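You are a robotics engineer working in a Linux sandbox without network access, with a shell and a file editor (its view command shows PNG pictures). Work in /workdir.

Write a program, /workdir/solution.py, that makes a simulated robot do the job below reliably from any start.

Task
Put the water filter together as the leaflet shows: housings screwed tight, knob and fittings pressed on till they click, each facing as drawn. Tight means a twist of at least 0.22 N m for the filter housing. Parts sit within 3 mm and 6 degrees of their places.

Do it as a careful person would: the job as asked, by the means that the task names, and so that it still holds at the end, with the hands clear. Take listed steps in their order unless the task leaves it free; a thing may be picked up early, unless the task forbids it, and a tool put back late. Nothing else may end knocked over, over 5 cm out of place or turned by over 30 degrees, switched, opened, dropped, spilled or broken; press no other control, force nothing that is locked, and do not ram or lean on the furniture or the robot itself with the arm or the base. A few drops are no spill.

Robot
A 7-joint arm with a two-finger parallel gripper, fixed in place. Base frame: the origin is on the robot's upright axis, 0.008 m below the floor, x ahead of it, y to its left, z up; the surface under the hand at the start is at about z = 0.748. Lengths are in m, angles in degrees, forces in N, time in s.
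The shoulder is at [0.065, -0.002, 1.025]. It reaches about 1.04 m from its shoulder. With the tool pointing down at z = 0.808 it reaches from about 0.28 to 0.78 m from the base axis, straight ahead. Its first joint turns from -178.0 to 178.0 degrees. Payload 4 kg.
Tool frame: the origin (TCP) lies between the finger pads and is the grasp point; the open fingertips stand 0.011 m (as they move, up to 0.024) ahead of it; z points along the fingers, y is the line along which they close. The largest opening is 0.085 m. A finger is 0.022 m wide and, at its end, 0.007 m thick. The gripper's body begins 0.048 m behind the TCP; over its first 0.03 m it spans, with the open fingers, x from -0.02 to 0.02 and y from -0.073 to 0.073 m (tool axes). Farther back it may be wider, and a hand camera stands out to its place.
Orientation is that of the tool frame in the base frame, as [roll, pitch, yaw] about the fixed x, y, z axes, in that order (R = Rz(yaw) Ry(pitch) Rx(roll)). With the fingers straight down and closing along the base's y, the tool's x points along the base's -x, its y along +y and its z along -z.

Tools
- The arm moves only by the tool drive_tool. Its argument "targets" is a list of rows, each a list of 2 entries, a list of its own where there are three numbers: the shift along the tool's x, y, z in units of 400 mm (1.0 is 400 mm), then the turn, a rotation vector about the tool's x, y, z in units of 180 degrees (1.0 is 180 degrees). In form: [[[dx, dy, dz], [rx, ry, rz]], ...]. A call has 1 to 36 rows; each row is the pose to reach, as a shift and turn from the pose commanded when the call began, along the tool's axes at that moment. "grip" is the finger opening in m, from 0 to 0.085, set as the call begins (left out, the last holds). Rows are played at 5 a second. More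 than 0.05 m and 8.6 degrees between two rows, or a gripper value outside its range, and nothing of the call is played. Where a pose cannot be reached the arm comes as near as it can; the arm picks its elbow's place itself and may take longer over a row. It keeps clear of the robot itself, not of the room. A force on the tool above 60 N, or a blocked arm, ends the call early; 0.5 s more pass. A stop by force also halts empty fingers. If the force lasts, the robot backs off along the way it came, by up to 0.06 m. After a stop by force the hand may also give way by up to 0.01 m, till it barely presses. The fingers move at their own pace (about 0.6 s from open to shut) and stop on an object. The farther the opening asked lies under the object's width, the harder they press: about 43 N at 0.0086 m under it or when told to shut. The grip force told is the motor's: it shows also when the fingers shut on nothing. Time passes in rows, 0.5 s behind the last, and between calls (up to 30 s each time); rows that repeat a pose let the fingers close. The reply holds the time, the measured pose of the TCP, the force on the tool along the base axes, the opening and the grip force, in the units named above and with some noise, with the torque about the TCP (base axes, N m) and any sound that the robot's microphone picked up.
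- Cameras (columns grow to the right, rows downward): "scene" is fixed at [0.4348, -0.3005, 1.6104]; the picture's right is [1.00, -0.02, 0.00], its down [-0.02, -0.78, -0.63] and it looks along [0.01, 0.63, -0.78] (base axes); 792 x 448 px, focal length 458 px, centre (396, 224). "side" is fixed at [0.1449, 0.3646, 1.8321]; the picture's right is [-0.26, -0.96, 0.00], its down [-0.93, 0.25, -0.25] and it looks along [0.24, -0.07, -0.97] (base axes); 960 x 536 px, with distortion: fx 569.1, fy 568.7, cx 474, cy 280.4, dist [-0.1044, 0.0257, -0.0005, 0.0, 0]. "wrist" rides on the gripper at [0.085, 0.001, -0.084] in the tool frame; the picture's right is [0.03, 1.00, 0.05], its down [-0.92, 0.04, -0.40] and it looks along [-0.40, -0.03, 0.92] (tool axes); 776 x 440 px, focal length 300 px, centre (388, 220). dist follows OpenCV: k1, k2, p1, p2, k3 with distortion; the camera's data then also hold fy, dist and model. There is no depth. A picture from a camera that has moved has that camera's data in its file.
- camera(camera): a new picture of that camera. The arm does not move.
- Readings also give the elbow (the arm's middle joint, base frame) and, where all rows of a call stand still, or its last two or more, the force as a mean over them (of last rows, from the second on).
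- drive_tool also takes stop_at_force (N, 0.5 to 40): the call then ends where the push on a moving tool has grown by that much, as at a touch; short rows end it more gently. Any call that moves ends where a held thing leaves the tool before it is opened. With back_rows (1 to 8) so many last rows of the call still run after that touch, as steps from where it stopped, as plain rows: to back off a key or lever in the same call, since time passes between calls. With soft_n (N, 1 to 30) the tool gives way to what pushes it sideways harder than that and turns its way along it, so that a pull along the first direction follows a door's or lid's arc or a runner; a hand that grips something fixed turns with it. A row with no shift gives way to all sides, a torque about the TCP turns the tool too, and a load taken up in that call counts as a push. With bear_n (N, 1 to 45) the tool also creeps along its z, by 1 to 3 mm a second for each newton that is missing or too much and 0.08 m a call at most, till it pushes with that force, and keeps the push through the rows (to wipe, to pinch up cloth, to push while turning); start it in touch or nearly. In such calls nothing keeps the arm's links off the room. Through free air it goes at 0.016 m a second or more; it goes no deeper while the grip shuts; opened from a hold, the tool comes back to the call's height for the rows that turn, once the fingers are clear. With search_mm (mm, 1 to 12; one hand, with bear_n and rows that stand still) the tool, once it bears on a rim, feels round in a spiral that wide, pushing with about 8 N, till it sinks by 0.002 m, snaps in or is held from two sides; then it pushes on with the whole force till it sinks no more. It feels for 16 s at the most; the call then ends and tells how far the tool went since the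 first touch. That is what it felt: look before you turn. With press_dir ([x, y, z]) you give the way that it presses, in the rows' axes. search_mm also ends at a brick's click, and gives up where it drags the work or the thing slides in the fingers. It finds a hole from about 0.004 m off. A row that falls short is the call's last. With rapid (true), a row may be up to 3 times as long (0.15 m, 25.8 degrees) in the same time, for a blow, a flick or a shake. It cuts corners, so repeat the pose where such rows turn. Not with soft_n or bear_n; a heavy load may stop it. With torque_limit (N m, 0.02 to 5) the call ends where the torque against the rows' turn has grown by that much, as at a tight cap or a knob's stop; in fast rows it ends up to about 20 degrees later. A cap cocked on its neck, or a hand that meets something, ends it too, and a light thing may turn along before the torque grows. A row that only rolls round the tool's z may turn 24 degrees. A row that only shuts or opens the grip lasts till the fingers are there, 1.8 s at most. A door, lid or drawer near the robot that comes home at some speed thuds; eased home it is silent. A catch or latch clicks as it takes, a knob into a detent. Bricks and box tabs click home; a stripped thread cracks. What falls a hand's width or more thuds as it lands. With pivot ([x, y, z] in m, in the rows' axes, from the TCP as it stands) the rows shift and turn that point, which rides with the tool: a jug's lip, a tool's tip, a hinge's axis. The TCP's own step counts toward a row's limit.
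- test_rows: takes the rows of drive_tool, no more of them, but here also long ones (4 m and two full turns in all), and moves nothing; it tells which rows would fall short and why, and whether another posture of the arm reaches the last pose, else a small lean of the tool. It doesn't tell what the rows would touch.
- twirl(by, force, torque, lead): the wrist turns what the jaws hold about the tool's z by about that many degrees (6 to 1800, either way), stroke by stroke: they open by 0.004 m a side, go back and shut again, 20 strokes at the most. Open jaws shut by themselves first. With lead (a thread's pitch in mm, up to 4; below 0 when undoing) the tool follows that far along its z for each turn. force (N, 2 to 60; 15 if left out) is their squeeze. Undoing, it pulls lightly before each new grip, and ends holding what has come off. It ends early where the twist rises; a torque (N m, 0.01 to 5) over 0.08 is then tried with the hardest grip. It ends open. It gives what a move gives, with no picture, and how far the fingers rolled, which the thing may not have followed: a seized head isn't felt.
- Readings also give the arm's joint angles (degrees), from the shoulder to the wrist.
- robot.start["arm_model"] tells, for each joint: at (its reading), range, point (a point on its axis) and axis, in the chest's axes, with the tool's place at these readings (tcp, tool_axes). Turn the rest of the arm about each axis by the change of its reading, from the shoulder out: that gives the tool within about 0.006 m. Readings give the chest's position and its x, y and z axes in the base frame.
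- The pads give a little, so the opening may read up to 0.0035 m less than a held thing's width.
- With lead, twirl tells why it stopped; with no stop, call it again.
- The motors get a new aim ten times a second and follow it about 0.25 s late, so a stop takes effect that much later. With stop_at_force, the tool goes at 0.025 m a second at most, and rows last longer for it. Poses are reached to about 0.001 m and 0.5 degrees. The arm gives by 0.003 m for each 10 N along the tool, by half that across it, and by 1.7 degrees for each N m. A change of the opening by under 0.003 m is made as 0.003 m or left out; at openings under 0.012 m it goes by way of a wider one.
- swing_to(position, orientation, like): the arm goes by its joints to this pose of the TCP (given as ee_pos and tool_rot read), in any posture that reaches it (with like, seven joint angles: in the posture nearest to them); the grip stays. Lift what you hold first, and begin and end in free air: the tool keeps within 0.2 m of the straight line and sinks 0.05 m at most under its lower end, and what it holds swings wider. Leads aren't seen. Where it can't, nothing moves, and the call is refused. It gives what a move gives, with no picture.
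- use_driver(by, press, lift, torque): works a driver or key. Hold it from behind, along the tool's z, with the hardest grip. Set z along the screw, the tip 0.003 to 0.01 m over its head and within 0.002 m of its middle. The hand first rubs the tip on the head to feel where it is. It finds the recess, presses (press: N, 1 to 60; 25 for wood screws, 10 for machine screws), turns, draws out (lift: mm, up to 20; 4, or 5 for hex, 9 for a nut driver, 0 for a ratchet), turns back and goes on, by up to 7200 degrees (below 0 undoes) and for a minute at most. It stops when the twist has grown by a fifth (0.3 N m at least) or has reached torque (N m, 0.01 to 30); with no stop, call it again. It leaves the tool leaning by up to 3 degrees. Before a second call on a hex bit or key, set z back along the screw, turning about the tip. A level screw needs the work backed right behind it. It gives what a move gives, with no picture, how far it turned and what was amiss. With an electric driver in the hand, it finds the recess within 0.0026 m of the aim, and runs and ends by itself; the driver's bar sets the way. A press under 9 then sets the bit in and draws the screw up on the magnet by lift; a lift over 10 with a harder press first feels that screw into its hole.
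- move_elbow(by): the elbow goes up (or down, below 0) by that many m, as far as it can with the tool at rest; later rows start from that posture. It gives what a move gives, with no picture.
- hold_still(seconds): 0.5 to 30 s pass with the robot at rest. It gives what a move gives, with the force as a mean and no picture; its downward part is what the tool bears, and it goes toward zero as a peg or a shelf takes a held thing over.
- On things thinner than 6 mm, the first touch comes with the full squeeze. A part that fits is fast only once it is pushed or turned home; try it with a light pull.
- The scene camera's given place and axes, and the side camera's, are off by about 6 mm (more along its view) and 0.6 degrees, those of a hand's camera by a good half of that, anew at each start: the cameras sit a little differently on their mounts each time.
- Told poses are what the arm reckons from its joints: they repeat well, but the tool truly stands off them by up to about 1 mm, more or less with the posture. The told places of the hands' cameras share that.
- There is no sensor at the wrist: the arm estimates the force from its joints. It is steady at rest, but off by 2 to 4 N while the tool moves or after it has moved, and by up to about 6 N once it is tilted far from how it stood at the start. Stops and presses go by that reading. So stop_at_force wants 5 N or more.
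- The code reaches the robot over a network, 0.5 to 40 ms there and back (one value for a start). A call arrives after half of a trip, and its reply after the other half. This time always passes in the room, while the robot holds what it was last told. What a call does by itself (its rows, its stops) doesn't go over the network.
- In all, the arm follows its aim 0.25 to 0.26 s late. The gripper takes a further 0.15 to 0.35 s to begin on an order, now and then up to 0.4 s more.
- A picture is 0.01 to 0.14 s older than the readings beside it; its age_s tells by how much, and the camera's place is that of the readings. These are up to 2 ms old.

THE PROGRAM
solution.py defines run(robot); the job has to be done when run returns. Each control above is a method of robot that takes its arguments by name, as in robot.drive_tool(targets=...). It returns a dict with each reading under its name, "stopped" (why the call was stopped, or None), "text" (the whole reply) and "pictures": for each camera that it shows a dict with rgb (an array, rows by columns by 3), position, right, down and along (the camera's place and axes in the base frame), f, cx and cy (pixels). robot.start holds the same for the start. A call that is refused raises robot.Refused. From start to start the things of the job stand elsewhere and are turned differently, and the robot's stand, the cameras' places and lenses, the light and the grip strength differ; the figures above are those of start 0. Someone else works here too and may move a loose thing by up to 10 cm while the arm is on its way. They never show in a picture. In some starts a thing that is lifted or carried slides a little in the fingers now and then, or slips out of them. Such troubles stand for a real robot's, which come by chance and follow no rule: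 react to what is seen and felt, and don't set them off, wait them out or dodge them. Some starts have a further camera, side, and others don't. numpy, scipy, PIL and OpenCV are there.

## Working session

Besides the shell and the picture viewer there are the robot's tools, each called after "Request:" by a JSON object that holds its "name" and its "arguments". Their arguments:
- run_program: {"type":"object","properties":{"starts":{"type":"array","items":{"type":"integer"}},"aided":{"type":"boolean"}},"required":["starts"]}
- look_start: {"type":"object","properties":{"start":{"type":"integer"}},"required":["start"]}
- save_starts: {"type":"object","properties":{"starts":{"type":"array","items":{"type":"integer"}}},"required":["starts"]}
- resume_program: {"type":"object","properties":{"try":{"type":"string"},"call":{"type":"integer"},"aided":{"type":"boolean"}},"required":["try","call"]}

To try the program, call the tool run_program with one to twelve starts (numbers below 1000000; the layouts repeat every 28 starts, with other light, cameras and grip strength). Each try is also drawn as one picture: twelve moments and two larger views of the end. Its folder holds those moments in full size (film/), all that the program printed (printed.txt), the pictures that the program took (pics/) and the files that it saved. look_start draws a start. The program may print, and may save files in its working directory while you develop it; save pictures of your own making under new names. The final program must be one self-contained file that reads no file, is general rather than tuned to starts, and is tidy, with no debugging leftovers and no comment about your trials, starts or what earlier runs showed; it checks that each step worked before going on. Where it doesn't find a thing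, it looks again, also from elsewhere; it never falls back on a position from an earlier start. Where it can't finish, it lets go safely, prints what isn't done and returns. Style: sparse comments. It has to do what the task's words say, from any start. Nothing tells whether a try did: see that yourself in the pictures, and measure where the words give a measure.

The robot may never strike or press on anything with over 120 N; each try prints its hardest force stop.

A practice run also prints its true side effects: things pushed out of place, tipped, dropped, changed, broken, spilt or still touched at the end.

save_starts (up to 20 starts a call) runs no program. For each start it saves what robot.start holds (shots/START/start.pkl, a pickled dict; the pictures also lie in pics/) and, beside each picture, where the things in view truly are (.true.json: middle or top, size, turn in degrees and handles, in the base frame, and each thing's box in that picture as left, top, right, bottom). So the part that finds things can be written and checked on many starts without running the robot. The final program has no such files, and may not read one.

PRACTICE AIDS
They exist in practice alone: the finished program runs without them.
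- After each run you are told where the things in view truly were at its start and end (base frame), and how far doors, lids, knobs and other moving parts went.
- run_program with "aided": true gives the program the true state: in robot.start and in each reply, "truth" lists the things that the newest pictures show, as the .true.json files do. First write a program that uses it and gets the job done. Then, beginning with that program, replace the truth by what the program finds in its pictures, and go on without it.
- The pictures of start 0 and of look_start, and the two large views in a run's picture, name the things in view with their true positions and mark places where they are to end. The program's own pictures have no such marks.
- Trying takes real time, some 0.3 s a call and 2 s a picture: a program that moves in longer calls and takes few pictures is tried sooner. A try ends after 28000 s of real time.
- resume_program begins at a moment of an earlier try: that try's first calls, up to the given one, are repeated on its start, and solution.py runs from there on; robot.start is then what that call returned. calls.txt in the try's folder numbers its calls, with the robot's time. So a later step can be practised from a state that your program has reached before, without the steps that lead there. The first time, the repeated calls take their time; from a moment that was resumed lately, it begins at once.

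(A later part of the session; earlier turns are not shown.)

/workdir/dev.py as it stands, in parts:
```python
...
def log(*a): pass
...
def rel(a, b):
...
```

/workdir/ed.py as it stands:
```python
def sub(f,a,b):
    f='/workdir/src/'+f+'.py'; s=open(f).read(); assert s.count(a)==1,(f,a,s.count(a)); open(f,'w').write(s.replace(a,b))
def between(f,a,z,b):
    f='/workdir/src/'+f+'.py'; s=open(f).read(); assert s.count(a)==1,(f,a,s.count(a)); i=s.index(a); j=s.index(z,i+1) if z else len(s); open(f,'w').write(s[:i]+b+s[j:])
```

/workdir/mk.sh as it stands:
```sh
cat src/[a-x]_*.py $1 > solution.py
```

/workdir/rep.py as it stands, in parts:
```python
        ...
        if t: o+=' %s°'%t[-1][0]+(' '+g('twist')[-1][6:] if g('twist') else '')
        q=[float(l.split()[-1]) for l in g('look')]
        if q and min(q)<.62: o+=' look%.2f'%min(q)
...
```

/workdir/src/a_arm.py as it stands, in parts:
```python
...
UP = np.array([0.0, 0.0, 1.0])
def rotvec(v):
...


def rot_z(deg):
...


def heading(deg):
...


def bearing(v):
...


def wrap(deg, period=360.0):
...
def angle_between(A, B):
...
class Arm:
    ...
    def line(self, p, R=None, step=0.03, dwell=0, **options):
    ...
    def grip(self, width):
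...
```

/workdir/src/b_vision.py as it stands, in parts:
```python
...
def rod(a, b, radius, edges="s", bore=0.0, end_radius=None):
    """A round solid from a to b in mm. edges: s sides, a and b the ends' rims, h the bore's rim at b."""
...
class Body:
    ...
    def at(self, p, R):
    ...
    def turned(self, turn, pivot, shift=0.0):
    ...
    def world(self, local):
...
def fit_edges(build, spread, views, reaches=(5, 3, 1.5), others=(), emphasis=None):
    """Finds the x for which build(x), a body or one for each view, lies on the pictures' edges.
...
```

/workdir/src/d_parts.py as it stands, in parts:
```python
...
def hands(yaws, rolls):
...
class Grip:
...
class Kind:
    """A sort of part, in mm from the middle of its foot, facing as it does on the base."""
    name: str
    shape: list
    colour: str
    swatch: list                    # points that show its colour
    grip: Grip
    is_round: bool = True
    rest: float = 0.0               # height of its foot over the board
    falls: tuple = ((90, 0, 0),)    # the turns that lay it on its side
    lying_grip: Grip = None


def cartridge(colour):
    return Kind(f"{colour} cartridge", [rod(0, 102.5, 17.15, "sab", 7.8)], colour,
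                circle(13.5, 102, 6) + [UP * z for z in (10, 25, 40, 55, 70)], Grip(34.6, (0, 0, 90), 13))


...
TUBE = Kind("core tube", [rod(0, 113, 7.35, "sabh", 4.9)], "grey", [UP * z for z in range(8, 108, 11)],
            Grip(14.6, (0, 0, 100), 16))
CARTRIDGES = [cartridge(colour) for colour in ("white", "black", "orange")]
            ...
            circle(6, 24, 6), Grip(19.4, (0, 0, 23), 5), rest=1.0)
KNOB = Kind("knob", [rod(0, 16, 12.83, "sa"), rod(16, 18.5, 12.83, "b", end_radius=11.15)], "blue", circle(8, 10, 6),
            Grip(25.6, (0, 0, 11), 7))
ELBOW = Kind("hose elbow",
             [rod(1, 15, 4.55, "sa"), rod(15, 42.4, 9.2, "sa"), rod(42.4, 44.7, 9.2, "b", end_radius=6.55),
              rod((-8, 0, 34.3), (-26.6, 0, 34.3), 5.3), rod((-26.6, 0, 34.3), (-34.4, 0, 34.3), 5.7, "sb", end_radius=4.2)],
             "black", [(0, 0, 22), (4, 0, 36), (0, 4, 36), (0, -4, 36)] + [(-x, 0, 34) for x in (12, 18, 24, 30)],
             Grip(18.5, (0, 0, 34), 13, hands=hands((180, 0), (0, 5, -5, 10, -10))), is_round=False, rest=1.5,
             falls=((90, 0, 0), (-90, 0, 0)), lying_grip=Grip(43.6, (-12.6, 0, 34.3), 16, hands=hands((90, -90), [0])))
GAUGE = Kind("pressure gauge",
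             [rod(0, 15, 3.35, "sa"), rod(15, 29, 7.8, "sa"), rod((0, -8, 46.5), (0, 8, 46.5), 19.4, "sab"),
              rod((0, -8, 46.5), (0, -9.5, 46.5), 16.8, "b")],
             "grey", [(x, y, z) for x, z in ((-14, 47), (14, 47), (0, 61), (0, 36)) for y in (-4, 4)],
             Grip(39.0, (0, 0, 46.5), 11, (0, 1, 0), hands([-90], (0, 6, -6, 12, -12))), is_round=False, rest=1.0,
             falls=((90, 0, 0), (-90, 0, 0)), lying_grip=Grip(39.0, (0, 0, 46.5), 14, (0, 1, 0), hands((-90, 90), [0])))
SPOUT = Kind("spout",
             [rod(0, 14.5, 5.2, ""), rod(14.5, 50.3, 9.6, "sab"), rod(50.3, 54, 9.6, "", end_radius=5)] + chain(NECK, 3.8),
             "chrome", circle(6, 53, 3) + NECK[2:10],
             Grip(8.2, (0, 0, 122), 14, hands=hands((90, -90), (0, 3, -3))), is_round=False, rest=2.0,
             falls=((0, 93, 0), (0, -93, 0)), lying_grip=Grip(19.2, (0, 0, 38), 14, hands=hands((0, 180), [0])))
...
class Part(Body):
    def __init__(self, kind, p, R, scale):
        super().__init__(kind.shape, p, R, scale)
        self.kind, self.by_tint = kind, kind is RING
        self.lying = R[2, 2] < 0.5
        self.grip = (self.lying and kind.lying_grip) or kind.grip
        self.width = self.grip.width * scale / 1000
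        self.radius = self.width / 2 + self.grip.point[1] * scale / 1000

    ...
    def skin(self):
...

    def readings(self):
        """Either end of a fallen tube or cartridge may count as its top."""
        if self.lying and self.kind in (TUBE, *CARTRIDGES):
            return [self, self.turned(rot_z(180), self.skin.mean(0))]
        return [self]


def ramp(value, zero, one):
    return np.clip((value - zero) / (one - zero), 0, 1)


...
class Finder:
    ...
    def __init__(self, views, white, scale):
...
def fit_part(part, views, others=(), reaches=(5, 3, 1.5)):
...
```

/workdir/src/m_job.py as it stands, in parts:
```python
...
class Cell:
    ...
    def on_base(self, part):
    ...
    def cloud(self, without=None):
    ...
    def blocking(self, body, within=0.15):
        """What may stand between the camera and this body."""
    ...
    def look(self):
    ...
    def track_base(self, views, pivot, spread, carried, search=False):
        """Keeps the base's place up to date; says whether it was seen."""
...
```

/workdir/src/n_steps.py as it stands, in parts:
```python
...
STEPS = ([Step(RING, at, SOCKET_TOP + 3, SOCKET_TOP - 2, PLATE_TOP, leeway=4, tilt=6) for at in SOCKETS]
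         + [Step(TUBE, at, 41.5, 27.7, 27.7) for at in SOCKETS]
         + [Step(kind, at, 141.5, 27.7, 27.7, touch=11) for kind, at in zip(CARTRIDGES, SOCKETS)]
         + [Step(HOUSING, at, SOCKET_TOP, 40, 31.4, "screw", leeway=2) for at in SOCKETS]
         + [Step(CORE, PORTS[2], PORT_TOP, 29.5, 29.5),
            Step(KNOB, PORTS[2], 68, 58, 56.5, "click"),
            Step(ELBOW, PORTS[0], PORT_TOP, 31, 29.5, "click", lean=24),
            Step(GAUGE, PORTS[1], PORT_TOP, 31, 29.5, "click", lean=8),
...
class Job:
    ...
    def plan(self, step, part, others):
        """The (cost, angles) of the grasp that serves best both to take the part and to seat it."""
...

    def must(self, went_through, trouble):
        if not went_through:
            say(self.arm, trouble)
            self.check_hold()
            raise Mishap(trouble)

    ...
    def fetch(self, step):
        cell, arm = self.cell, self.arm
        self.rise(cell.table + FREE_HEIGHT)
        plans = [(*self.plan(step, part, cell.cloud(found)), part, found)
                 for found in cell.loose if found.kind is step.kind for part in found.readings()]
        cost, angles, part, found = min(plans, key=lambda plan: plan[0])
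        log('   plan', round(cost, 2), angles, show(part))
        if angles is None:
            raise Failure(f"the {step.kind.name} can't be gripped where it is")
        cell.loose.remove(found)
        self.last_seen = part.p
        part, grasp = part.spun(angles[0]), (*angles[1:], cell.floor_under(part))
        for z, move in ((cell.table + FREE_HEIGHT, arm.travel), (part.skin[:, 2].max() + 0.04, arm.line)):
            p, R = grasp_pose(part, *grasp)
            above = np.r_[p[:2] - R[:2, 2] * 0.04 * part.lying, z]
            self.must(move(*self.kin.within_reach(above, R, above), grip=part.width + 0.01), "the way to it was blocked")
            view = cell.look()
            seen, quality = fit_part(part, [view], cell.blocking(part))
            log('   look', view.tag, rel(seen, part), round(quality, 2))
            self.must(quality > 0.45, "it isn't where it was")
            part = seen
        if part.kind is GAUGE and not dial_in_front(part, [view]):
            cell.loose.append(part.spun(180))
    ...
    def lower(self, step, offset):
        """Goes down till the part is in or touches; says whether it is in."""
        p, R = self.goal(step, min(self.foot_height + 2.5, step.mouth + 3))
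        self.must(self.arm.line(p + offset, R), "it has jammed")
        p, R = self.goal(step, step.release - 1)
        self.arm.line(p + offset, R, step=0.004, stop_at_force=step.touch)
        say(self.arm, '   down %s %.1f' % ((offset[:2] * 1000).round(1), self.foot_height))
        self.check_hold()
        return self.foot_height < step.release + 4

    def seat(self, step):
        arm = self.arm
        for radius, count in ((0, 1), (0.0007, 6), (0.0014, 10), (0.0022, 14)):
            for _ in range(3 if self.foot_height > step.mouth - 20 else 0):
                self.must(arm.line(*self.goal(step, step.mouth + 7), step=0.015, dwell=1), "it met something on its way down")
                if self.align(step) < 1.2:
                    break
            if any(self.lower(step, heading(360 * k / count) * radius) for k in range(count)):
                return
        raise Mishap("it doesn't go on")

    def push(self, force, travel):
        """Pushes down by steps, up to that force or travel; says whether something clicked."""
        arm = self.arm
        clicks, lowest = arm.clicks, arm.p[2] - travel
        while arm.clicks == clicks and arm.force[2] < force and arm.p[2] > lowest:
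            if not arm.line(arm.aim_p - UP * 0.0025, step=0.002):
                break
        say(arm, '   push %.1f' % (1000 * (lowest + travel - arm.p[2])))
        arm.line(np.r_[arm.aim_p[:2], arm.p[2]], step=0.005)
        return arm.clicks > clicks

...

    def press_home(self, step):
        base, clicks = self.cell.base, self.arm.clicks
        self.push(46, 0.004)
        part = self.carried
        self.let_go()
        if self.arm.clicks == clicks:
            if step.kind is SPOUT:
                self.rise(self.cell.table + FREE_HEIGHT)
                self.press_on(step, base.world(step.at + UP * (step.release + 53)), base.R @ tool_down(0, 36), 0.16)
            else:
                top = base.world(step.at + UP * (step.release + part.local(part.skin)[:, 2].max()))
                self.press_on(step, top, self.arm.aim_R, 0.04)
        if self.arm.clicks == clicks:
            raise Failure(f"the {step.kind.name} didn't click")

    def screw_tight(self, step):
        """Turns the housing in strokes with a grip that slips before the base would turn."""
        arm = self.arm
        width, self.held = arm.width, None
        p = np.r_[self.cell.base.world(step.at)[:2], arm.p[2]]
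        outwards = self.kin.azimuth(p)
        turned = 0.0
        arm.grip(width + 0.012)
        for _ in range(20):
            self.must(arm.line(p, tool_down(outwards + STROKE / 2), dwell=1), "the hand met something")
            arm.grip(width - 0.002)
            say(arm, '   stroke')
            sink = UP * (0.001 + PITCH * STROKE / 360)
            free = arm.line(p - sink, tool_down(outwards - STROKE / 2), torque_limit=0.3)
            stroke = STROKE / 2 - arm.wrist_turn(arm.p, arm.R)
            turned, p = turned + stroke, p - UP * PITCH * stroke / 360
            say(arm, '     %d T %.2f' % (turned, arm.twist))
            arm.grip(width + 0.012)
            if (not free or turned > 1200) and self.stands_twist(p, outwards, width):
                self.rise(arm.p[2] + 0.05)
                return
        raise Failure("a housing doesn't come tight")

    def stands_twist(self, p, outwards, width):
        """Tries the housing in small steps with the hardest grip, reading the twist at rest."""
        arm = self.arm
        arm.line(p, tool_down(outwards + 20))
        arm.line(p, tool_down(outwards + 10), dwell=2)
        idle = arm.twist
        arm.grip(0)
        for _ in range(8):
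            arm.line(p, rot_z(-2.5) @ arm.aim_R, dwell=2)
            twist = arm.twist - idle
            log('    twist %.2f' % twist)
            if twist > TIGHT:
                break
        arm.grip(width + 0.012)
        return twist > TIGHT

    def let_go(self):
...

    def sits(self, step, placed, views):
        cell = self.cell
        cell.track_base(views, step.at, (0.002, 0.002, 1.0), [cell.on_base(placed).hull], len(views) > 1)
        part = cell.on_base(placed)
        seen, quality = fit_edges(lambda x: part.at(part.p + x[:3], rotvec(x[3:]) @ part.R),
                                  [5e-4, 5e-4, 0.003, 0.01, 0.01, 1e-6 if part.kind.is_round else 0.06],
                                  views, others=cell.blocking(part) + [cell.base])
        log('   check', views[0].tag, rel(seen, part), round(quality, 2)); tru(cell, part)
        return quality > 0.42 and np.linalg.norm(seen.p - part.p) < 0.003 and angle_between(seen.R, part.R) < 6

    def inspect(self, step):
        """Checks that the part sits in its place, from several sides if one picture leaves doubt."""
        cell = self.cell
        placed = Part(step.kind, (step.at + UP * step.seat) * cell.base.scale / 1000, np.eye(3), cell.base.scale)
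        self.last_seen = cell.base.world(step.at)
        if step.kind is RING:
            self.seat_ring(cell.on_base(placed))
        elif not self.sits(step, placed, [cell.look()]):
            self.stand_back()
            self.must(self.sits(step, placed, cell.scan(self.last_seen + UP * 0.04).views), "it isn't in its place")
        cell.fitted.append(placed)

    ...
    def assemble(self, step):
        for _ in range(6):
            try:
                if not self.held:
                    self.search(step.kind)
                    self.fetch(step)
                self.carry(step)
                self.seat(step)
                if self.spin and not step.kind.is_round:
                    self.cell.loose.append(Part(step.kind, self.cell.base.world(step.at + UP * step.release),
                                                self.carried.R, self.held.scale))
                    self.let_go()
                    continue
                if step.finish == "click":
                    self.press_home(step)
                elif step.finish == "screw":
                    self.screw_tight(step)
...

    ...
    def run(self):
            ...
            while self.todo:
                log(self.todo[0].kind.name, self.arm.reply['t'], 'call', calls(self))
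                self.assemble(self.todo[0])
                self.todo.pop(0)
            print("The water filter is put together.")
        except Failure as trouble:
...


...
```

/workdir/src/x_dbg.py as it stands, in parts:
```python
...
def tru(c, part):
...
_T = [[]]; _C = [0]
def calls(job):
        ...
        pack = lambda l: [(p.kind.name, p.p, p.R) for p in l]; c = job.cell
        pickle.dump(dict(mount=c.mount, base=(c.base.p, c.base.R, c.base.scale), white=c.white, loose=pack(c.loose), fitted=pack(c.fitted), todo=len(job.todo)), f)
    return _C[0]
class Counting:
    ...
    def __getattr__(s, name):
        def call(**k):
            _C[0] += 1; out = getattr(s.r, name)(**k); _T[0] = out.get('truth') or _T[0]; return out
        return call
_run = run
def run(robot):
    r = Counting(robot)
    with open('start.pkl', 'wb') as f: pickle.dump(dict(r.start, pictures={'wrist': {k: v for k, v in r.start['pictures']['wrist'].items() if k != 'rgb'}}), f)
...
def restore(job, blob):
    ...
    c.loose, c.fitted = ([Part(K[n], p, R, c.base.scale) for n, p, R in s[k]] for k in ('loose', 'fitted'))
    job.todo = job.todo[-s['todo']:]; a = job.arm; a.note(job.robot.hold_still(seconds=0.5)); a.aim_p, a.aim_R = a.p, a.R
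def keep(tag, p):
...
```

View /workdir/v/z.png

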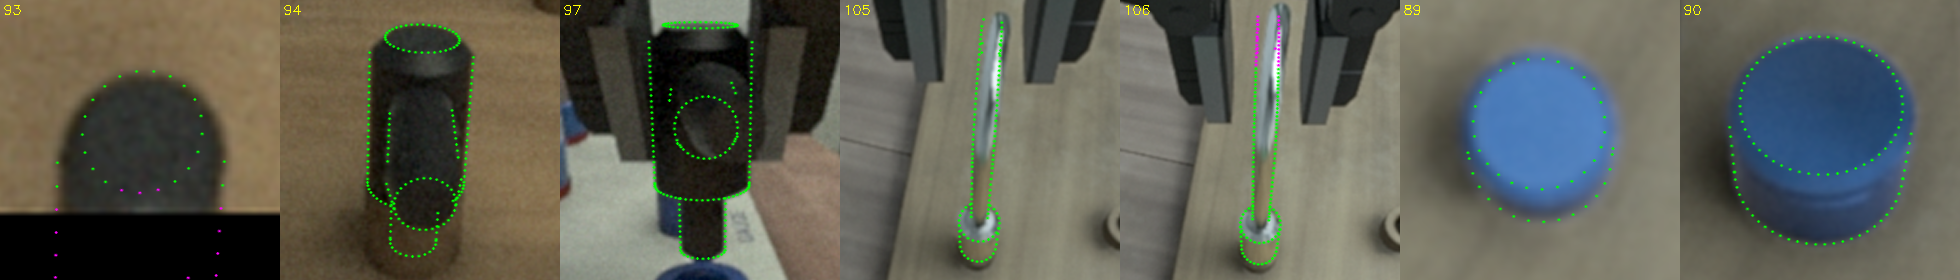

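```bash
cd /workdir && cat > e1.py <<'E'
from ed import *
sub('d_parts','[rod(0, 16, 12.83, "sa"),','[rod(0, 16, 12.83, "sab"),')
sub('d_parts','rod(0, 102.5, 17.15, "sab", 7.8)','rod(0, 102.5, 17.1, "sab", 7.8, end_radius=17.3)')
s=open('src/d_parts.py').read().replace('lying_grip','other_grip'); open('src/d_parts.py','w').write(s)
sub('d_parts','''    def __init__(self, kind, p, R, scale):
        super()''','''    def __init__(self, kind, p, R, scale, grip=None):
        super()''')
sub('d_parts','self.grip = (self.lying','self.grip = grip or (self.lying')
between('d_parts','    def readings','def ramp','''    def ways_to_take(self):
        """A fallen tube or cartridge can be taken by either end, a standing elbow also along its barb."""
        if self.lying and self.kind in (TUBE, *CARTRIDGES):
            return [self, self.turned(rot_z(180), self.skin.mean(0))]
        if self.kind is ELBOW and not self.lying:
            return [self, Part(ELBOW, self.p, self.R, self.scale, ELBOW.other_grip)]
        return [self]


''')
sub('d_parts','Grip(43.6, (-12.6, 0, 34.3), 16, hands=hands((90, -90), [0]))','Grip(43.6, (-12.6, 0, 34.3), 14, hands=hands((-90, 90), [0]))')
sub('n_steps','''        plans = [(*self.plan(step, part, cell.cloud(found)), part, found)
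                 for found in cell.loose if found.kind is step.kind for part in found.readings()]
        cost, angles, part, found = min(plans, key=lambda plan: plan[0])
''','''        cost, angles, part, found = self.best_plan(step)
''')
sub('n_steps','''    def must(self''','''    def best_plan(self, step):
        plans = [(np.inf, None, None, None)]
        for found in self.cell.loose:
            for part in found.ways_to_take() if found.kind is step.kind else []:
                cost, angles = self.plan(step, part, self.cell.cloud(found))
                plans.append((cost + 4 * (part.grip is not found.grip), angles, part, found))
        return min(plans, key=lambda plan: plan[0])

    def next_step(self):
        """The leaflet leaves the order of the last fittings free, so one that is hemmed in can wait."""
        if self.todo[0].kind not in (ELBOW, GAUGE, SPOUT):
            return self.todo[0]
        return min(self.todo, key=lambda step: max(self.best_plan(step)[0], 1.5))

    def must(self''')
sub('n_steps','''                log(self.todo[0].kind.name, self.arm.reply['t'], 'call', calls(self))
                self.assemble(self.todo[0])
                self.todo.pop(0)
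''','''                step = self.next_step()
                log(step.kind.name, self.arm.reply['t'], 'call', calls(self))
                self.assemble(step)
                self.todo.remove(step)
''')
sub('n_steps','R[:2, 2] * 0.04 * part.lying, z]','R[:2, 2] * (0.35 * (z - p[2]) + 0.02 * part.lying), z]')
sub('n_steps','"click", lean=24)','"click", lean=24, leeway=8)')
sub('n_steps','141.5, 27.7, 27.7, touch=11)','141.5, 27.7, 27.7, "slide", touch=9)')
sub('n_steps','''        return self.foot_height < step.release + 4
''','''        return self.foot_height < step.release + (24 if step.finish == "slide" else 4)
''')
sub('n_steps','''            for _ in range(3 if self.foot_height > step.mouth - 20 else 0):''','''            for _ in range(3 if self.foot_height > step.mouth - 4 else 0):''')
sub('n_steps','''    def push(self''','''    def slide_down(self, step):
        """A cartridge can hang on its tube by its upper cap. It slides home once nothing pushes it sideways."""
        arm, cell, held = self.arm, self.cell, self.held
        hanging, p, R = self.carried, arm.p, arm.aim_R
        home = hanging.at(cell.base.world(step.at + UP * step.seat), hanging.R)
        self.let_go()
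        for attempt in range(8 if hanging.p[2] > home.p[2] + 0.008 else 0):
            view = cell.look()
            down, up = (fit_part(part, [view], cell.blocking(part) + [cell.base], (2, 1.5))[1] for part in (home, hanging))
            log('   slide', view.tag, round(down, 2), round(up, 2))
            if down > up:
                return
            self.must(arm.line(p, R, stop_at_force=8), "the fingers met something")
            arm.grip(0)
            aside = p + heading(135 * attempt) * 0.0005
            arm.line(aside + UP * 0.004)
            arm.line(aside - UP * 0.02, step=0.004, stop_at_force=step.touch + 2 * attempt)
            self.held = held
            self.let_go()

    def square_up(self):
        """Looks at a fitting as it stands free in its port, and turns it till it faces as drawn."""
        arm, cell, held = self.arm, self.cell, self.held
        for _ in range(3):
            part, p, R = self.carried, arm.p, arm.aim_R
            self.let_go()
            seen, quality = fit_part(part.at(part.p, cell.base.R), [cell.look()], cell.blocking(part) + [cell.base])
            self.must(arm.line(p, R, stop_at_force=10), "the fingers met something")
            arm.grip(0)
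            self.held = held
            error = wrap(bearing(cell.base.R[:, 0]) - bearing(seen.R[:, 0]))
            log('   square', round(error, 1), round(quality, 2))
            if abs(error) < 1.5 or quality < 0.4:
                return
            arm.line(part.p + rot_z(error) @ (p - part.p), rot_z(error) @ R)

    def push(self''')
sub('n_steps','''        self.push(46, 0.004)
''','''        if step.kind is ELBOW:
            self.square_up()
        if self.arm.clicks == clicks:
            self.push(46, 0.004)
''')
sub('n_steps','''    def press_home(self, step):
        base, clicks = self.cell.base, self.arm.clicks
''','''    def press_home(self, step, clicks):
        """Pushes it in by the grip, and from above if the grip slips first."""
        base = self.cell.base
''')
sub('n_steps','''                    self.press_home(step)
''','''                    self.press_home(step, clicks)
                elif step.finish == "slide":
                    self.slide_down(step)
''')
sub('n_steps','''                self.seat(step)
''','''                clicks = self.arm.clicks
                self.seat(step)
''')
sub('n_steps','if (not free or turned > 1200) and','if turned > (1200 if free else 600) and')
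sub('n_steps','''        for _ in range(20):
            self.must(arm.line(p, tool_down''','''        for _ in range(30):
            self.must(arm.line(p, tool_down''')
sub('n_steps','''        for _ in range(8):
            arm.line(p, rot_z(-2.5)''','''        for _ in range(12):
            arm.line(p, rot_z(-1)''')
between('n_steps','    def sits','    def inspect','''    def sits(self, step, placed, views):
        cell = self.cell
        cell.track_base(views, step.at, (0.002, 0.002, 1.0), [cell.on_base(placed).hull], len(views) > 1)
        part = cell.on_base(placed)
        seen, quality = fit_edges(lambda x: part.at(part.p + x[:3], rotvec(x[3:]) @ part.R),
                                  [5e-4, 5e-4, 0.003, 0.01, 0.01, 1e-6 if part.kind.is_round else 0.06],
                                  views, others=cell.blocking(part) + [cell.base])
        log('   check', views[0].tag, rel(seen, part), round(quality, 2)); tru(cell, part)
        if part.kind in CARTRIDGES:
            quality = min(quality, fit_part(Part(TUBE, part.p, part.R, part.scale), views, [part], (2, 1.5))[1])
            log('   tube', round(quality, 2))
        return quality > 0.42 and np.linalg.norm(seen.p - part.p) < 0.003 and angle_between(seen.R, part.R) < 6

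''')
sub('x_dbg',"todo=len(job.todo))","todo=[STEPS.index(s) for s in job.todo])")
sub('x_dbg',"job.todo = job.todo[-s['todo']:]","job.todo = job.todo[-s['todo']:] if isinstance(s['todo'], int) else [STEPS[i] for i in s['todo']]")
sub('x_dbg',"_T[0] = out.get('truth') or _T[0]; return out","""_T[0] = out.get('truth') or _T[0]
            for l in out['text'].split('\\n'):
                if 'heard' in l and 'snap' not in l: log('  HEARD', l, _C[0])
            return out""")
E
python e1.py; sh mk.sh; python t22.py 018_start18; python - <<'E'
s=open('rep.py').read()
s=s.replace("        q=[float","""        o+=''.join(' s'+'/'.join(l.split()[2:]) for l in g('slide'))+''.join(' sq'+l.split()[1] for l in g('square'))+''.join(' '+l for l in g('tube') if float(l.split()[1])<.65)+''.join(' '+l for l in g('HEARD'))
        q=[float""")
open('rep.py','w').write(s)
E
```

```text
seal 0.9 (0, 0, 0) 18s; seal 6.0 (0, 16, 0) 17s; seal 7.5 (0, -24, 0) 10s; core 0.3 (0, 0, 0) 1s; core 0.3 (0, 0, 0) 1s; core 0.8 (0, -8, 0) 1s; whit 0.9 (0, 0, 0) 0s; blac 0.8 (0, 0, 0) 0s; oran 0.8 (0, 0, 0) 0s; filt 0.4 (0, 0, 0) 0s; filt 0.4 (0, 0, 0) 0s; filt 0.3 (0, 0, 0) 0s; valv 0.9 (0, 8, 0) 0s; knob 1.1 (0, 0, 0) 0s; hose inf None 0s; pres 1.2 (-90, 8, 0) 0s; spou 0.6 (90, 0, 0) 0s; 
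```

Request:
{"name": "run_program", "arguments": {"starts": [102,106,88,90,91,93]}}

```text
start 102: the program ran to its end; ended at 1147 s after 670 calls; force stops 0; side effects: none; picture: runs/019_start102/film.png
truly, at the start (base frame, m): filter base middle [0.367, 0.442, 0.765], turned -27.0 degrees; sealing ring middle [0.168, 0.821, 0.768], turned 40.0 degrees; core tube middle [0.093, 0.727, 0.817], turned 161.0 degrees; white sediment cartridge middle [0.002, 0.677, 0.811], turned -22.0 degrees; sealing ring middle [0.228, 0.749, 0.768], turned 42.0 degrees; core tube middle [0.164, 0.675, 0.817], turned -113.0 degrees; black carbon cartridge middle [0.115, 0.532, 0.811], turned -7.0 degrees; sealing ring middle [0.283, 0.691, 0.768], turned 65.0 degrees; core tube middle [0.205, 0.595, 0.817], turned 56.0 degrees; orange ceramic cartridge middle [0.088, 0.6, 0.811], turned 22.0 degrees; valve core middle [0.636, 0.266, 0.78], turned 49.0 degrees; filter housing middle [0.482, 0.239, 0.819], turned -98.0 degrees; filter housing middle [0.541, 0.159, 0.819], turned -94.0 degrees; filter housing middle [0.606, 0.123, 0.819], turned -160.0 degrees; hose elbow middle [0.584, 0.331, 0.781], turned -55.0 degrees; pressure gauge middle [0.609, 0.368, 0.792], turned -10.0 degrees
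truly, at the end (base frame, m): filter base middle [0.368, 0.443, 0.765], turned -27.0 degrees; sealing ring middle [0.459, 0.429, 0.773], turned 173.0 degrees; core tube middle [0.458, 0.43, 0.831], turned 5.0 degrees; white sediment cartridge middle [0.305, 0.509, 0.825], turned 141.0 degrees; sealing ring middle [0.382, 0.469, 0.773], turned 47.0 degrees; core tube middle [0.304, 0.508, 0.831], turned 58.0 degrees; black carbon cartridge middle [0.381, 0.469, 0.825], turned -134.0 degrees; sealing ring middle [0.304, 0.508, 0.773], turned 148.0 degrees; core tube middle [0.381, 0.469, 0.831], turned -52.0 degrees; orange ceramic cartridge middle [0.459, 0.43, 0.825], turned -65.0 degrees; valve core middle [0.386, 0.384, 0.794], turned -156.0 degrees; filter housing middle [0.381, 0.469, 0.838], turned 161.0 degrees; filter housing middle [0.304, 0.508, 0.838], turned -15.0 degrees; filter housing middle [0.458, 0.429, 0.838], turned 87.0 degrees; hose elbow middle [0.232, 0.463, 0.797], turned -25.0 degrees; pressure gauge middle [0.309, 0.424, 0.808], turned -27.0 degrees
filter housing: it slipped from the fingers
valve core: it slipped from the fingers
The water filter is put together.

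start 106: the program ran to its end; ended at 369 s after 222 calls; force stops 0; side effects: none; picture: runs/019_start106/film.png
truly, at the start (base frame, m): filter base middle [0.323, 0.484, 0.753], turned -45.0 degrees; sealing ring middle [0.104, 0.833, 0.755], turned -126.0 degrees; core tube middle [0.017, 0.727, 0.802], turned 166.0 degrees; white sediment cartridge middle [0.109, 0.575, 0.796], turned 113.0 degrees; sealing ring middle [0.166, 0.772, 0.755], turned -132.0 degrees; core tube middle [0.075, 0.689, 0.802], turned 136.0 degrees; black carbon cartridge middle [0.025, 0.627, 0.796], turned 103.0 degrees; sealing ring middle [0.225, 0.719, 0.755], turned 23.0 degrees; core tube middle [0.125, 0.621, 0.802], turned 49.0 degrees; orange ceramic cartridge middle [-0.057, 0.689, 0.796], turned -162.0 degrees; valve core middle [0.626, 0.305, 0.767], turned 58.0 degrees; filter housing middle [0.51, 0.261, 0.803], turned -155.0 degrees; filter housing middle [0.579, 0.211, 0.803], turned 1.0 degrees; filter housing middle [0.647, 0.159, 0.803], turned 155.0 degrees; hose elbow middle [0.604, 0.417, 0.769], turned -32.0 degrees; pressure gauge middle [0.546, 0.327, 0.778], turned 106.0 degrees
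truly, at the end (base frame, m): filter base middle [0.323, 0.484, 0.753], turned -45.0 degrees; sealing ring middle [0.138, 0.831, 0.752], turned 170.0 degrees; core tube middle [0.016, 0.725, 0.802], turned 166.0 degrees; white sediment cartridge middle [0.109, 0.573, 0.796], turned 113.0 degrees; sealing ring middle [0.342, 0.503, 0.761], turned -79.0 degrees; core tube middle [0.074, 0.687, 0.802], turned 136.0 degrees; black carbon cartridge middle [0.024, 0.625, 0.796], turned 103.0 degrees; sealing ring middle [0.285, 0.56, 0.761], turned 69.0 degrees; core tube middle [0.124, 0.619, 0.802], turned 49.0 degrees; orange ceramic cartridge middle [-0.058, 0.687, 0.796], turned -162.0 degrees; valve core middle [0.626, 0.305, 0.767], turned 58.0 degrees; filter housing middle [0.51, 0.261, 0.803], turned -155.0 degrees; filter housing middle [0.579, 0.211, 0.803], turned 1.0 degrees; filter housing middle [0.647, 0.159, 0.803], turned 155.0 degrees; hose elbow middle [0.604, 0.417, 0.769], turned -32.0 degrees; pressure gauge middle [0.546, 0.327, 0.778], turned 106.0 degrees
sealing ring: it slipped from the fingers
sealing ring: the grip missed it
sealing ring: the grip missed it
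sealing ring: the fingers met something
sealing ring: the fingers met something
sealing ring: the grip missed it
Stopped: the sealing ring couldn't be put on. Not done: sealing ring, core tube, core tube, core tube, white cartridge, black cartridge, orange cartridge, filter housing, filter housing, filter housing, valve core, knob, hose elbow, pressure gauge, spout.

start 88: the program ran to its end; ended at 1026 s after 623 calls; force stops 0; side effects: none; picture: runs/019_start88/film.png
truly, at the start (base frame, m): filter base middle [0.402, 0.404, 0.773], turned -67.0 degrees; sealing ring middle [0.259, 0.797, 0.776], turned -163.0 degrees; core tube middle [0.162, 0.704, 0.826], turned -49.0 degrees; white sediment cartridge middle [0.225, 0.512, 0.82], turned -118.0 degrees; sealing ring middle [0.318, 0.731, 0.776], turned -143.0 degrees; core tube middle [0.236, 0.665, 0.826], turned 95.0 degrees; black carbon cartridge middle [0.106, 0.659, 0.82], turned -125.0 degrees; sealing ring middle [0.37, 0.656, 0.776], turned -160.0 degrees; core tube middle [0.255, 0.587, 0.826], turned -25.0 degrees; orange ceramic cartridge middle [0.132, 0.604, 0.82], turned -122.0 degrees; valve core middle [0.66, 0.202, 0.786], turned -133.0 degrees; filter housing middle [0.514, 0.161, 0.827], turned 19.0 degrees; filter housing middle [0.594, 0.105, 0.827], turned 47.0 degrees; filter housing middle [0.657, 0.069, 0.827], turned -43.0 degrees; hose elbow middle [0.692, 0.317, 0.791], turned -46.0 degrees; pressure gauge middle [0.602, 0.249, 0.8], turned -26.0 degrees
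truly, at the end (base frame, m): filter base middle [0.402, 0.405, 0.773], turned -68.0 degrees; sealing ring middle [0.43, 0.416, 0.782], turned -109.0 degrees; core tube middle [0.463, 0.335, 0.84], turned 96.0 degrees; white sediment cartridge middle [0.396, 0.496, 0.834], turned 25.0 degrees; sealing ring middle [0.463, 0.335, 0.782], turned -130.0 degrees; core tube middle [0.43, 0.417, 0.84], turned 129.0 degrees; black carbon cartridge middle [0.431, 0.417, 0.834], turned -42.0 degrees; sealing ring middle [0.396, 0.497, 0.782], turned -114.0 degrees; core tube middle [0.396, 0.497, 0.84], turned 129.0 degrees; orange ceramic cartridge middle [0.463, 0.334, 0.834], turned 1.0 degrees; valve core middle [0.378, 0.348, 0.802], turned 48.0 degrees; filter housing middle [0.43, 0.416, 0.846], turned 81.0 degrees; filter housing middle [0.396, 0.497, 0.846], turned 123.0 degrees; filter housing middle [0.463, 0.335, 0.846], turned 16.0 degrees; hose elbow middle [0.311, 0.509, 0.805], turned -66.0 degrees; pressure gauge middle [0.345, 0.429, 0.816], turned -68.0 degrees
The water filter is put together.

start 90: the program ran to its end; ended at 1066 s after 605 calls; force stops 0; side effects: none; picture: runs/019_start90/film.png
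truly, at the start (base frame, m): filter base middle [0.316, 0.452, 0.759], turned -30.0 degrees; sealing ring middle [0.05, 0.822, 0.762], turned 74.0 degrees; core tube middle [-0.002, 0.709, 0.811], turned 1.0 degrees; white sediment cartridge middle [0.016, 0.6, 0.805], turned 69.0 degrees; sealing ring middle [0.119, 0.769, 0.762], turned -134.0 degrees; core tube middle [0.071, 0.663, 0.811], turned 149.0 degrees; black carbon cartridge middle [-0.048, 0.658, 0.805], turned -147.0 degrees; sealing ring middle [0.193, 0.724, 0.762], turned 63.0 degrees; core tube middle [0.126, 0.608, 0.811], turned -101.0 degrees; orange ceramic cartridge middle [0.079, 0.56, 0.805], turned 61.0 degrees; valve core middle [0.582, 0.297, 0.772], turned -79.0 degrees; filter housing middle [0.479, 0.253, 0.813], turned 158.0 degrees; filter housing middle [0.523, 0.192, 0.813], turned 63.0 degrees; filter housing middle [0.614, 0.128, 0.813], turned -7.0 degrees; hose elbow middle [0.586, 0.416, 0.777], turned -34.0 degrees; pressure gauge middle [0.541, 0.324, 0.786], turned -94.0 degrees
truly, at the end (base frame, m): filter base middle [0.316, 0.452, 0.759], turned -31.0 degrees; sealing ring middle [0.405, 0.432, 0.768], turned -159.0 degrees; core tube middle [0.404, 0.433, 0.825], turned -131.0 degrees; white sediment cartridge middle [0.258, 0.522, 0.819], turned 168.0 degrees; sealing ring middle [0.331, 0.478, 0.768], turned 11.0 degrees; core tube middle [0.258, 0.522, 0.825], turned -43.0 degrees; black carbon cartridge middle [0.331, 0.476, 0.819], turned 12.0 degrees; sealing ring middle [0.258, 0.522, 0.768], turned 119.0 degrees; core tube middle [0.331, 0.477, 0.825], turned 78.0 degrees; orange ceramic cartridge middle [0.404, 0.433, 0.819], turned -30.0 degrees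; valve core middle [0.33, 0.393, 0.788], turned 9.0 degrees; filter housing middle [0.331, 0.477, 0.831], turned 165.0 degrees; filter housing middle [0.258, 0.522, 0.831], turned 102.0 degrees; filter housing middle [0.405, 0.432, 0.831], turned -180.0 degrees; hose elbow middle [0.184, 0.482, 0.791], turned -32.0 degrees; pressure gauge middle [0.257, 0.438, 0.802], turned -31.0 degrees
The water filter is put together.

start 91: the program ran to its end; ended at 1032 s after 646 calls; force stops 0; side effects: none; picture: runs/019_start91/film.png
truly, at the start (base frame, m): filter base middle [0.44, 0.397, 0.765], turned -82.0 degrees; sealing ring middle [0.251, 0.783, 0.767], turned 53.0 degrees; core tube middle [0.216, 0.691, 0.814], turned 137.0 degrees; white sediment cartridge middle [0.12, 0.617, 0.808], turned 141.0 degrees; sealing ring middle [0.326, 0.74, 0.767], turned -126.0 degrees; core tube middle [0.265, 0.629, 0.814], turned -136.0 degrees; black carbon cartridge middle [0.208, 0.567, 0.808], turned -140.0 degrees; sealing ring middle [0.39, 0.699, 0.767], turned -122.0 degrees; core tube middle [0.305, 0.6, 0.814], turned -73.0 degrees; orange ceramic cartridge middle [0.253, 0.532, 0.808], turned 64.0 degrees; valve core middle [0.677, 0.122, 0.777], turned -122.0 degrees; filter housing middle [0.514, 0.16, 0.815], turned -99.0 degrees; filter housing middle [0.569, 0.081, 0.815], turned -173.0 degrees; filter housing middle [0.644, 0.016, 0.815], turned 7.0 degrees; hose elbow middle [0.701, 0.256, 0.782], turned -55.0 degrees; pressure gauge middle [0.637, 0.227, 0.79], turned -173.0 degrees
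truly, at the end (base frame, m): filter base middle [0.44, 0.397, 0.765], turned -82.0 degrees; sealing ring middle [0.479, 0.32, 0.773], turned 54.0 degrees; core tube middle [0.479, 0.32, 0.827], turned -92.0 degrees; white sediment cartridge middle [0.457, 0.482, 0.821], turned -101.0 degrees; sealing ring middle [0.467, 0.4, 0.773], turned -124.0 degrees; core tube middle [0.468, 0.401, 0.827], turned 1.0 degrees; black carbon cartridge middle [0.467, 0.4, 0.821], turned -104.0 degrees; sealing ring middle [0.457, 0.481, 0.773], turned -113.0 degrees; core tube middle [0.456, 0.482, 0.827], turned -26.0 degrees; orange ceramic cartridge middle [0.479, 0.321, 0.821], turned -158.0 degrees; valve core middle [0.405, 0.351, 0.792], turned -48.0 degrees; filter housing middle [0.456, 0.481, 0.833], turned -171.0 degrees; filter housing middle [0.468, 0.401, 0.833], turned 105.0 degrees; filter housing middle [0.479, 0.32, 0.833], turned -87.0 degrees; hose elbow middle [0.383, 0.512, 0.795], turned -82.0 degrees; pressure gauge middle [0.394, 0.432, 0.805], turned -82.0 degrees
The water filter is put together.

start 93: the program crashed; ended at 294 s after 190 calls; force stops 0; side effects: none; picture: runs/019_start93/film.png
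truly, at the start (base frame, m): filter base middle [0.364, 0.407, 0.763], turned -50.0 degrees; sealing ring middle [0.221, 0.799, 0.766], turned 56.0 degrees; core tube middle [0.114, 0.738, 0.816], turned -76.0 degrees; white sediment cartridge middle [0.147, 0.59, 0.81], turned -152.0 degrees; sealing ring middle [0.272, 0.738, 0.766], turned -163.0 degrees; core tube middle [0.162, 0.648, 0.816], turned -35.0 degrees; black carbon cartridge middle [0.083, 0.661, 0.81], turned 71.0 degrees; sealing ring middle [0.335, 0.675, 0.766], turned -140.0 degrees; core tube middle [0.245, 0.591, 0.816], turned 106.0 degrees; orange ceramic cartridge middle [0.176, 0.543, 0.81], turned 131.0 degrees; valve core middle [0.625, 0.188, 0.776], turned 123.0 degrees; filter housing middle [0.491, 0.197, 0.818], turned -101.0 degrees; filter housing middle [0.541, 0.137, 0.818], turned 2.0 degrees; filter housing middle [0.589, 0.047, 0.818], turned 40.0 degrees; hose elbow middle [0.684, 0.31, 0.781], turned -57.0 degrees; pressure gauge middle [0.608, 0.263, 0.793], turned -57.0 degrees
truly, at the end (base frame, m): filter base middle [0.364, 0.407, 0.763], turned -50.0 degrees; sealing ring middle [0.444, 0.36, 0.772], turned 166.0 degrees; core tube middle [0.112, 0.659, 0.763], turned 4.0 degrees; white sediment cartridge middle [0.148, 0.589, 0.81], turned -152.0 degrees; sealing ring middle [0.33, 0.493, 0.772], turned -118.0 degrees; core tube middle [0.387, 0.427, 0.83], turned 124.0 degrees; black carbon cartridge middle [0.082, 0.661, 0.81], turned 71.0 degrees; sealing ring middle [0.387, 0.426, 0.772], turned -80.0 degrees; core tube middle [0.33, 0.494, 0.83], turned -84.0 degrees; orange ceramic cartridge middle [0.176, 0.543, 0.81], turned 131.0 degrees; valve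 core middle [0.625, 0.188, 0.776], turned 123.0 degrees; filter housing middle [0.491, 0.197, 0.818], turned -101.0 degrees; filter housing middle [0.541, 0.137, 0.818], turned 2.0 degrees; filter housing middle [0.589, 0.047, 0.818], turned 40.0 degrees; hose elbow middle [0.684, 0.31, 0.781], turned -57.0 degrees; pressure gauge middle [0.608, 0.263, 0.793], turned -57.0 degrees
core tube: it slipped from the fingers
Traceback (most recent call last):
  File "solution.py", line 1604, in run
    _run(r)
    ~~~~^^^
  File "solution.py", line 1560, in run
    Job(robot).run()
    ~~~~~~~~~~~~~~^^
  File "solution.py", line 1549, in run
    self.assemble(step)
    ~~~~~~~~~~~~~^^^^^^
  File "solution.py", line 1502, in assemble
    self.fetch(step)
    ~~~~~~~~~~^^^^^^
  File "solution.py", line 1214, in fetch
    log('   plan', round(cost, 2), angles, show(part))
                                           ~~~~^^^^^^
  File "solution.py", line 1575, in show
    return '(%.0f,%.0f,%.1f y%d t%.1f)' % (*(p.p * 1000), bearing(p.R[:, 0]), np.degrees(np.arccos(min(1, p.R[2, 2]))))
                                             ^^^
AttributeError: 'NoneType' object has no attribute 'p'
```

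```bash
cd /workdir && ls && cat mk.sh ed.py sec.sh rs.py && wc -l src/*.py && python rep.py 019 | cut -c1-220 | head -120
```

```text
dev.py
e1.py
e2.py
e3.py
e4.py
ed.py
m.py
mk.sh
pics
rep.py
rs.py
runs
sec.sh
shots
solution.py
src
start0
t1.py
t10.py
t11.py
t12.py
t13.py
t14.py
t15.py
t16.py
t17.py
t18.py
t19.py
t2.py
t20.py
t21.py
t22.py
t23.py
t3.py
t4.py
t5.py
t6.py
t7.py
t8.py
t9.py
tr.py
u.py
v
z.py
cat src/[a-x]_*.py $1 > solution.py
def sub(f,a,b):
    f='/workdir/src/'+f+'.py'; s=open(f).read(); assert s.count(a)==1,(f,a,s.count(a)); open(f,'w').write(s.replace(a,b))
def between(f,a,z,b):
    f='/workdir/src/'+f+'.py'; s=open(f).read(); assert s.count(a)==1,(f,a,s.count(a)); i=s.index(a); j=s.index(z,i+1) if z else len(s); open(f,'w').write(s[:i]+b+s[j:])
awk -v k="call $2\$" '/^[a-z].* call /{p=($0~k)} p' runs/$1/log.txt | sed 's/ stopped in row.*touch/ t/; s/ e 0.0 0.0 0.0//' | cut -c1-130
# rs.py run call [extra.py] : builds solution.py that resumes from the saved state
import sys,base64,subprocess,glob,pickle,os
d=glob.glob(f'runs/{sys.argv[1]}')[0]
subprocess.run(['sh','mk.sh'])
s=open('solution.py').read()
st=pickle.load(open(d+'/start.pkl' if os.path.exists(d+'/start.pkl') else 'shots/%s/start.pkl'%d.split('start')[1],'rb'))
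st['pictures']={'wrist':{k:v for k,v in st['pictures']['wrist'].items() if k!='rgb'}}
s+='\nSTART=%r\nBLOB=%r\n_C[0]=%s\nJob.begin=lambda job: restore(job,BLOB)\n'%(base64.b64encode(pickle.dumps(st)),base64.b64encode(open(f'{d}/state{sys.argv[2]}.pkl','rb').read()),sys.argv[2])
if len(sys.argv)>3: s+=open(sys.argv[3]).read()
open('solution.py','w').write(s)
  202 src/a_arm.py
  253 src/b_vision.py
   81 src/c_base.py
  352 src/d_parts.py
   65 src/e_plan.py
  133 src/m_job.py
  474 src/n_steps.py
   59 src/x_dbg.py
 1619 total
## 019_start88 base [0.4007 0.4038 0.7489] -67.43 1.0668 0.86 [ The water filter is put together.
whi@175 d2; ora@220 d2 s0.49/0.85 s0.47/0.84 s0.86/0.49; hou@258 1143° 0.45; hou@341 1145° 0.46; hou@402 1156° 0.43; kno@484 d5 F25c; elb@523 F35c sq-1.4; gau@560 d2 F25c; spo@593 F24c look0.60
## 019_start90 base [0.3162 0.4514 0.7348] -30.49 1.0501 0.88 [ The water filter is put together.
bla@198 d3; hou@246 1220° 0.84; hou@309 1219° 0.57; hou@380 1229° 0.98; kno@467 d5 F33c; gau@509 F24c; spo@538 F29c; elb@568 d2 F28c sq0.6
## 019_start91 base [0.4376 0.3967 0.7419] -82.15 0.991 0.84 [- The water filter is put together.
bla@196 d2; ora@219 d2 s0.77/0.4; hou@243 1278° 0.61; hou@332 1280° 0.62; hou@413 1294° 0.66; kno@499 d6 F19c; gau@538 d6 F25c; spo@579 F12c; elb@605 F31c sq1.8 sq0.1 look0.51
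## 019_start93 base [0.363  0.4071 0.7398] -49.69 1.0692 0.87 [ lution.py", line 1575, in show |     return '(%.0f,%.0f,%.1f y%d t%.1f)' % (*(p.p * 1000), bearing(p.R[:, 0]), np.degrees(np.arccos(min(1, p.R[2, 2])))) |  
rin@59 push1; tub@164 HEARD heard: thud 175 !it slipped from the fingers 177
## 019_start102 base [0.3663 0.4409 0.7421] -26.58 1.0549 0.89 [ filter housing: it slipped from the fingers | valve core: it slipped from the fingers | The water filter is put together.
bla@201 d2; ora@225 tube 0.51; hou@247 1155° 0.42; hou@310 1144° 0.48; hou@390 1165° 0.42 !it slipped from the fingers 403; cor@478 !it slipped from the fingers 491; kno@524 F20c; spo@552 F14c; gau@579 F28c; elb@613 d8 F
## 019_start106 base [0.3224 0.4821 0.7316] -45.28 0.9884 0.87 [ it | Stopped: the sealing ring couldn't be put on. Not done: sealing ring, core tube, core tube, core tube, white cartridge, black cartridge, orange cartri
rin@59 push2; rin@109 !it slipped from the fingers 122 !the grip missed it 141 !the grip missed it 162 !the fingers met something 181 !the fingers met something 200 !the grip missed it 221
```

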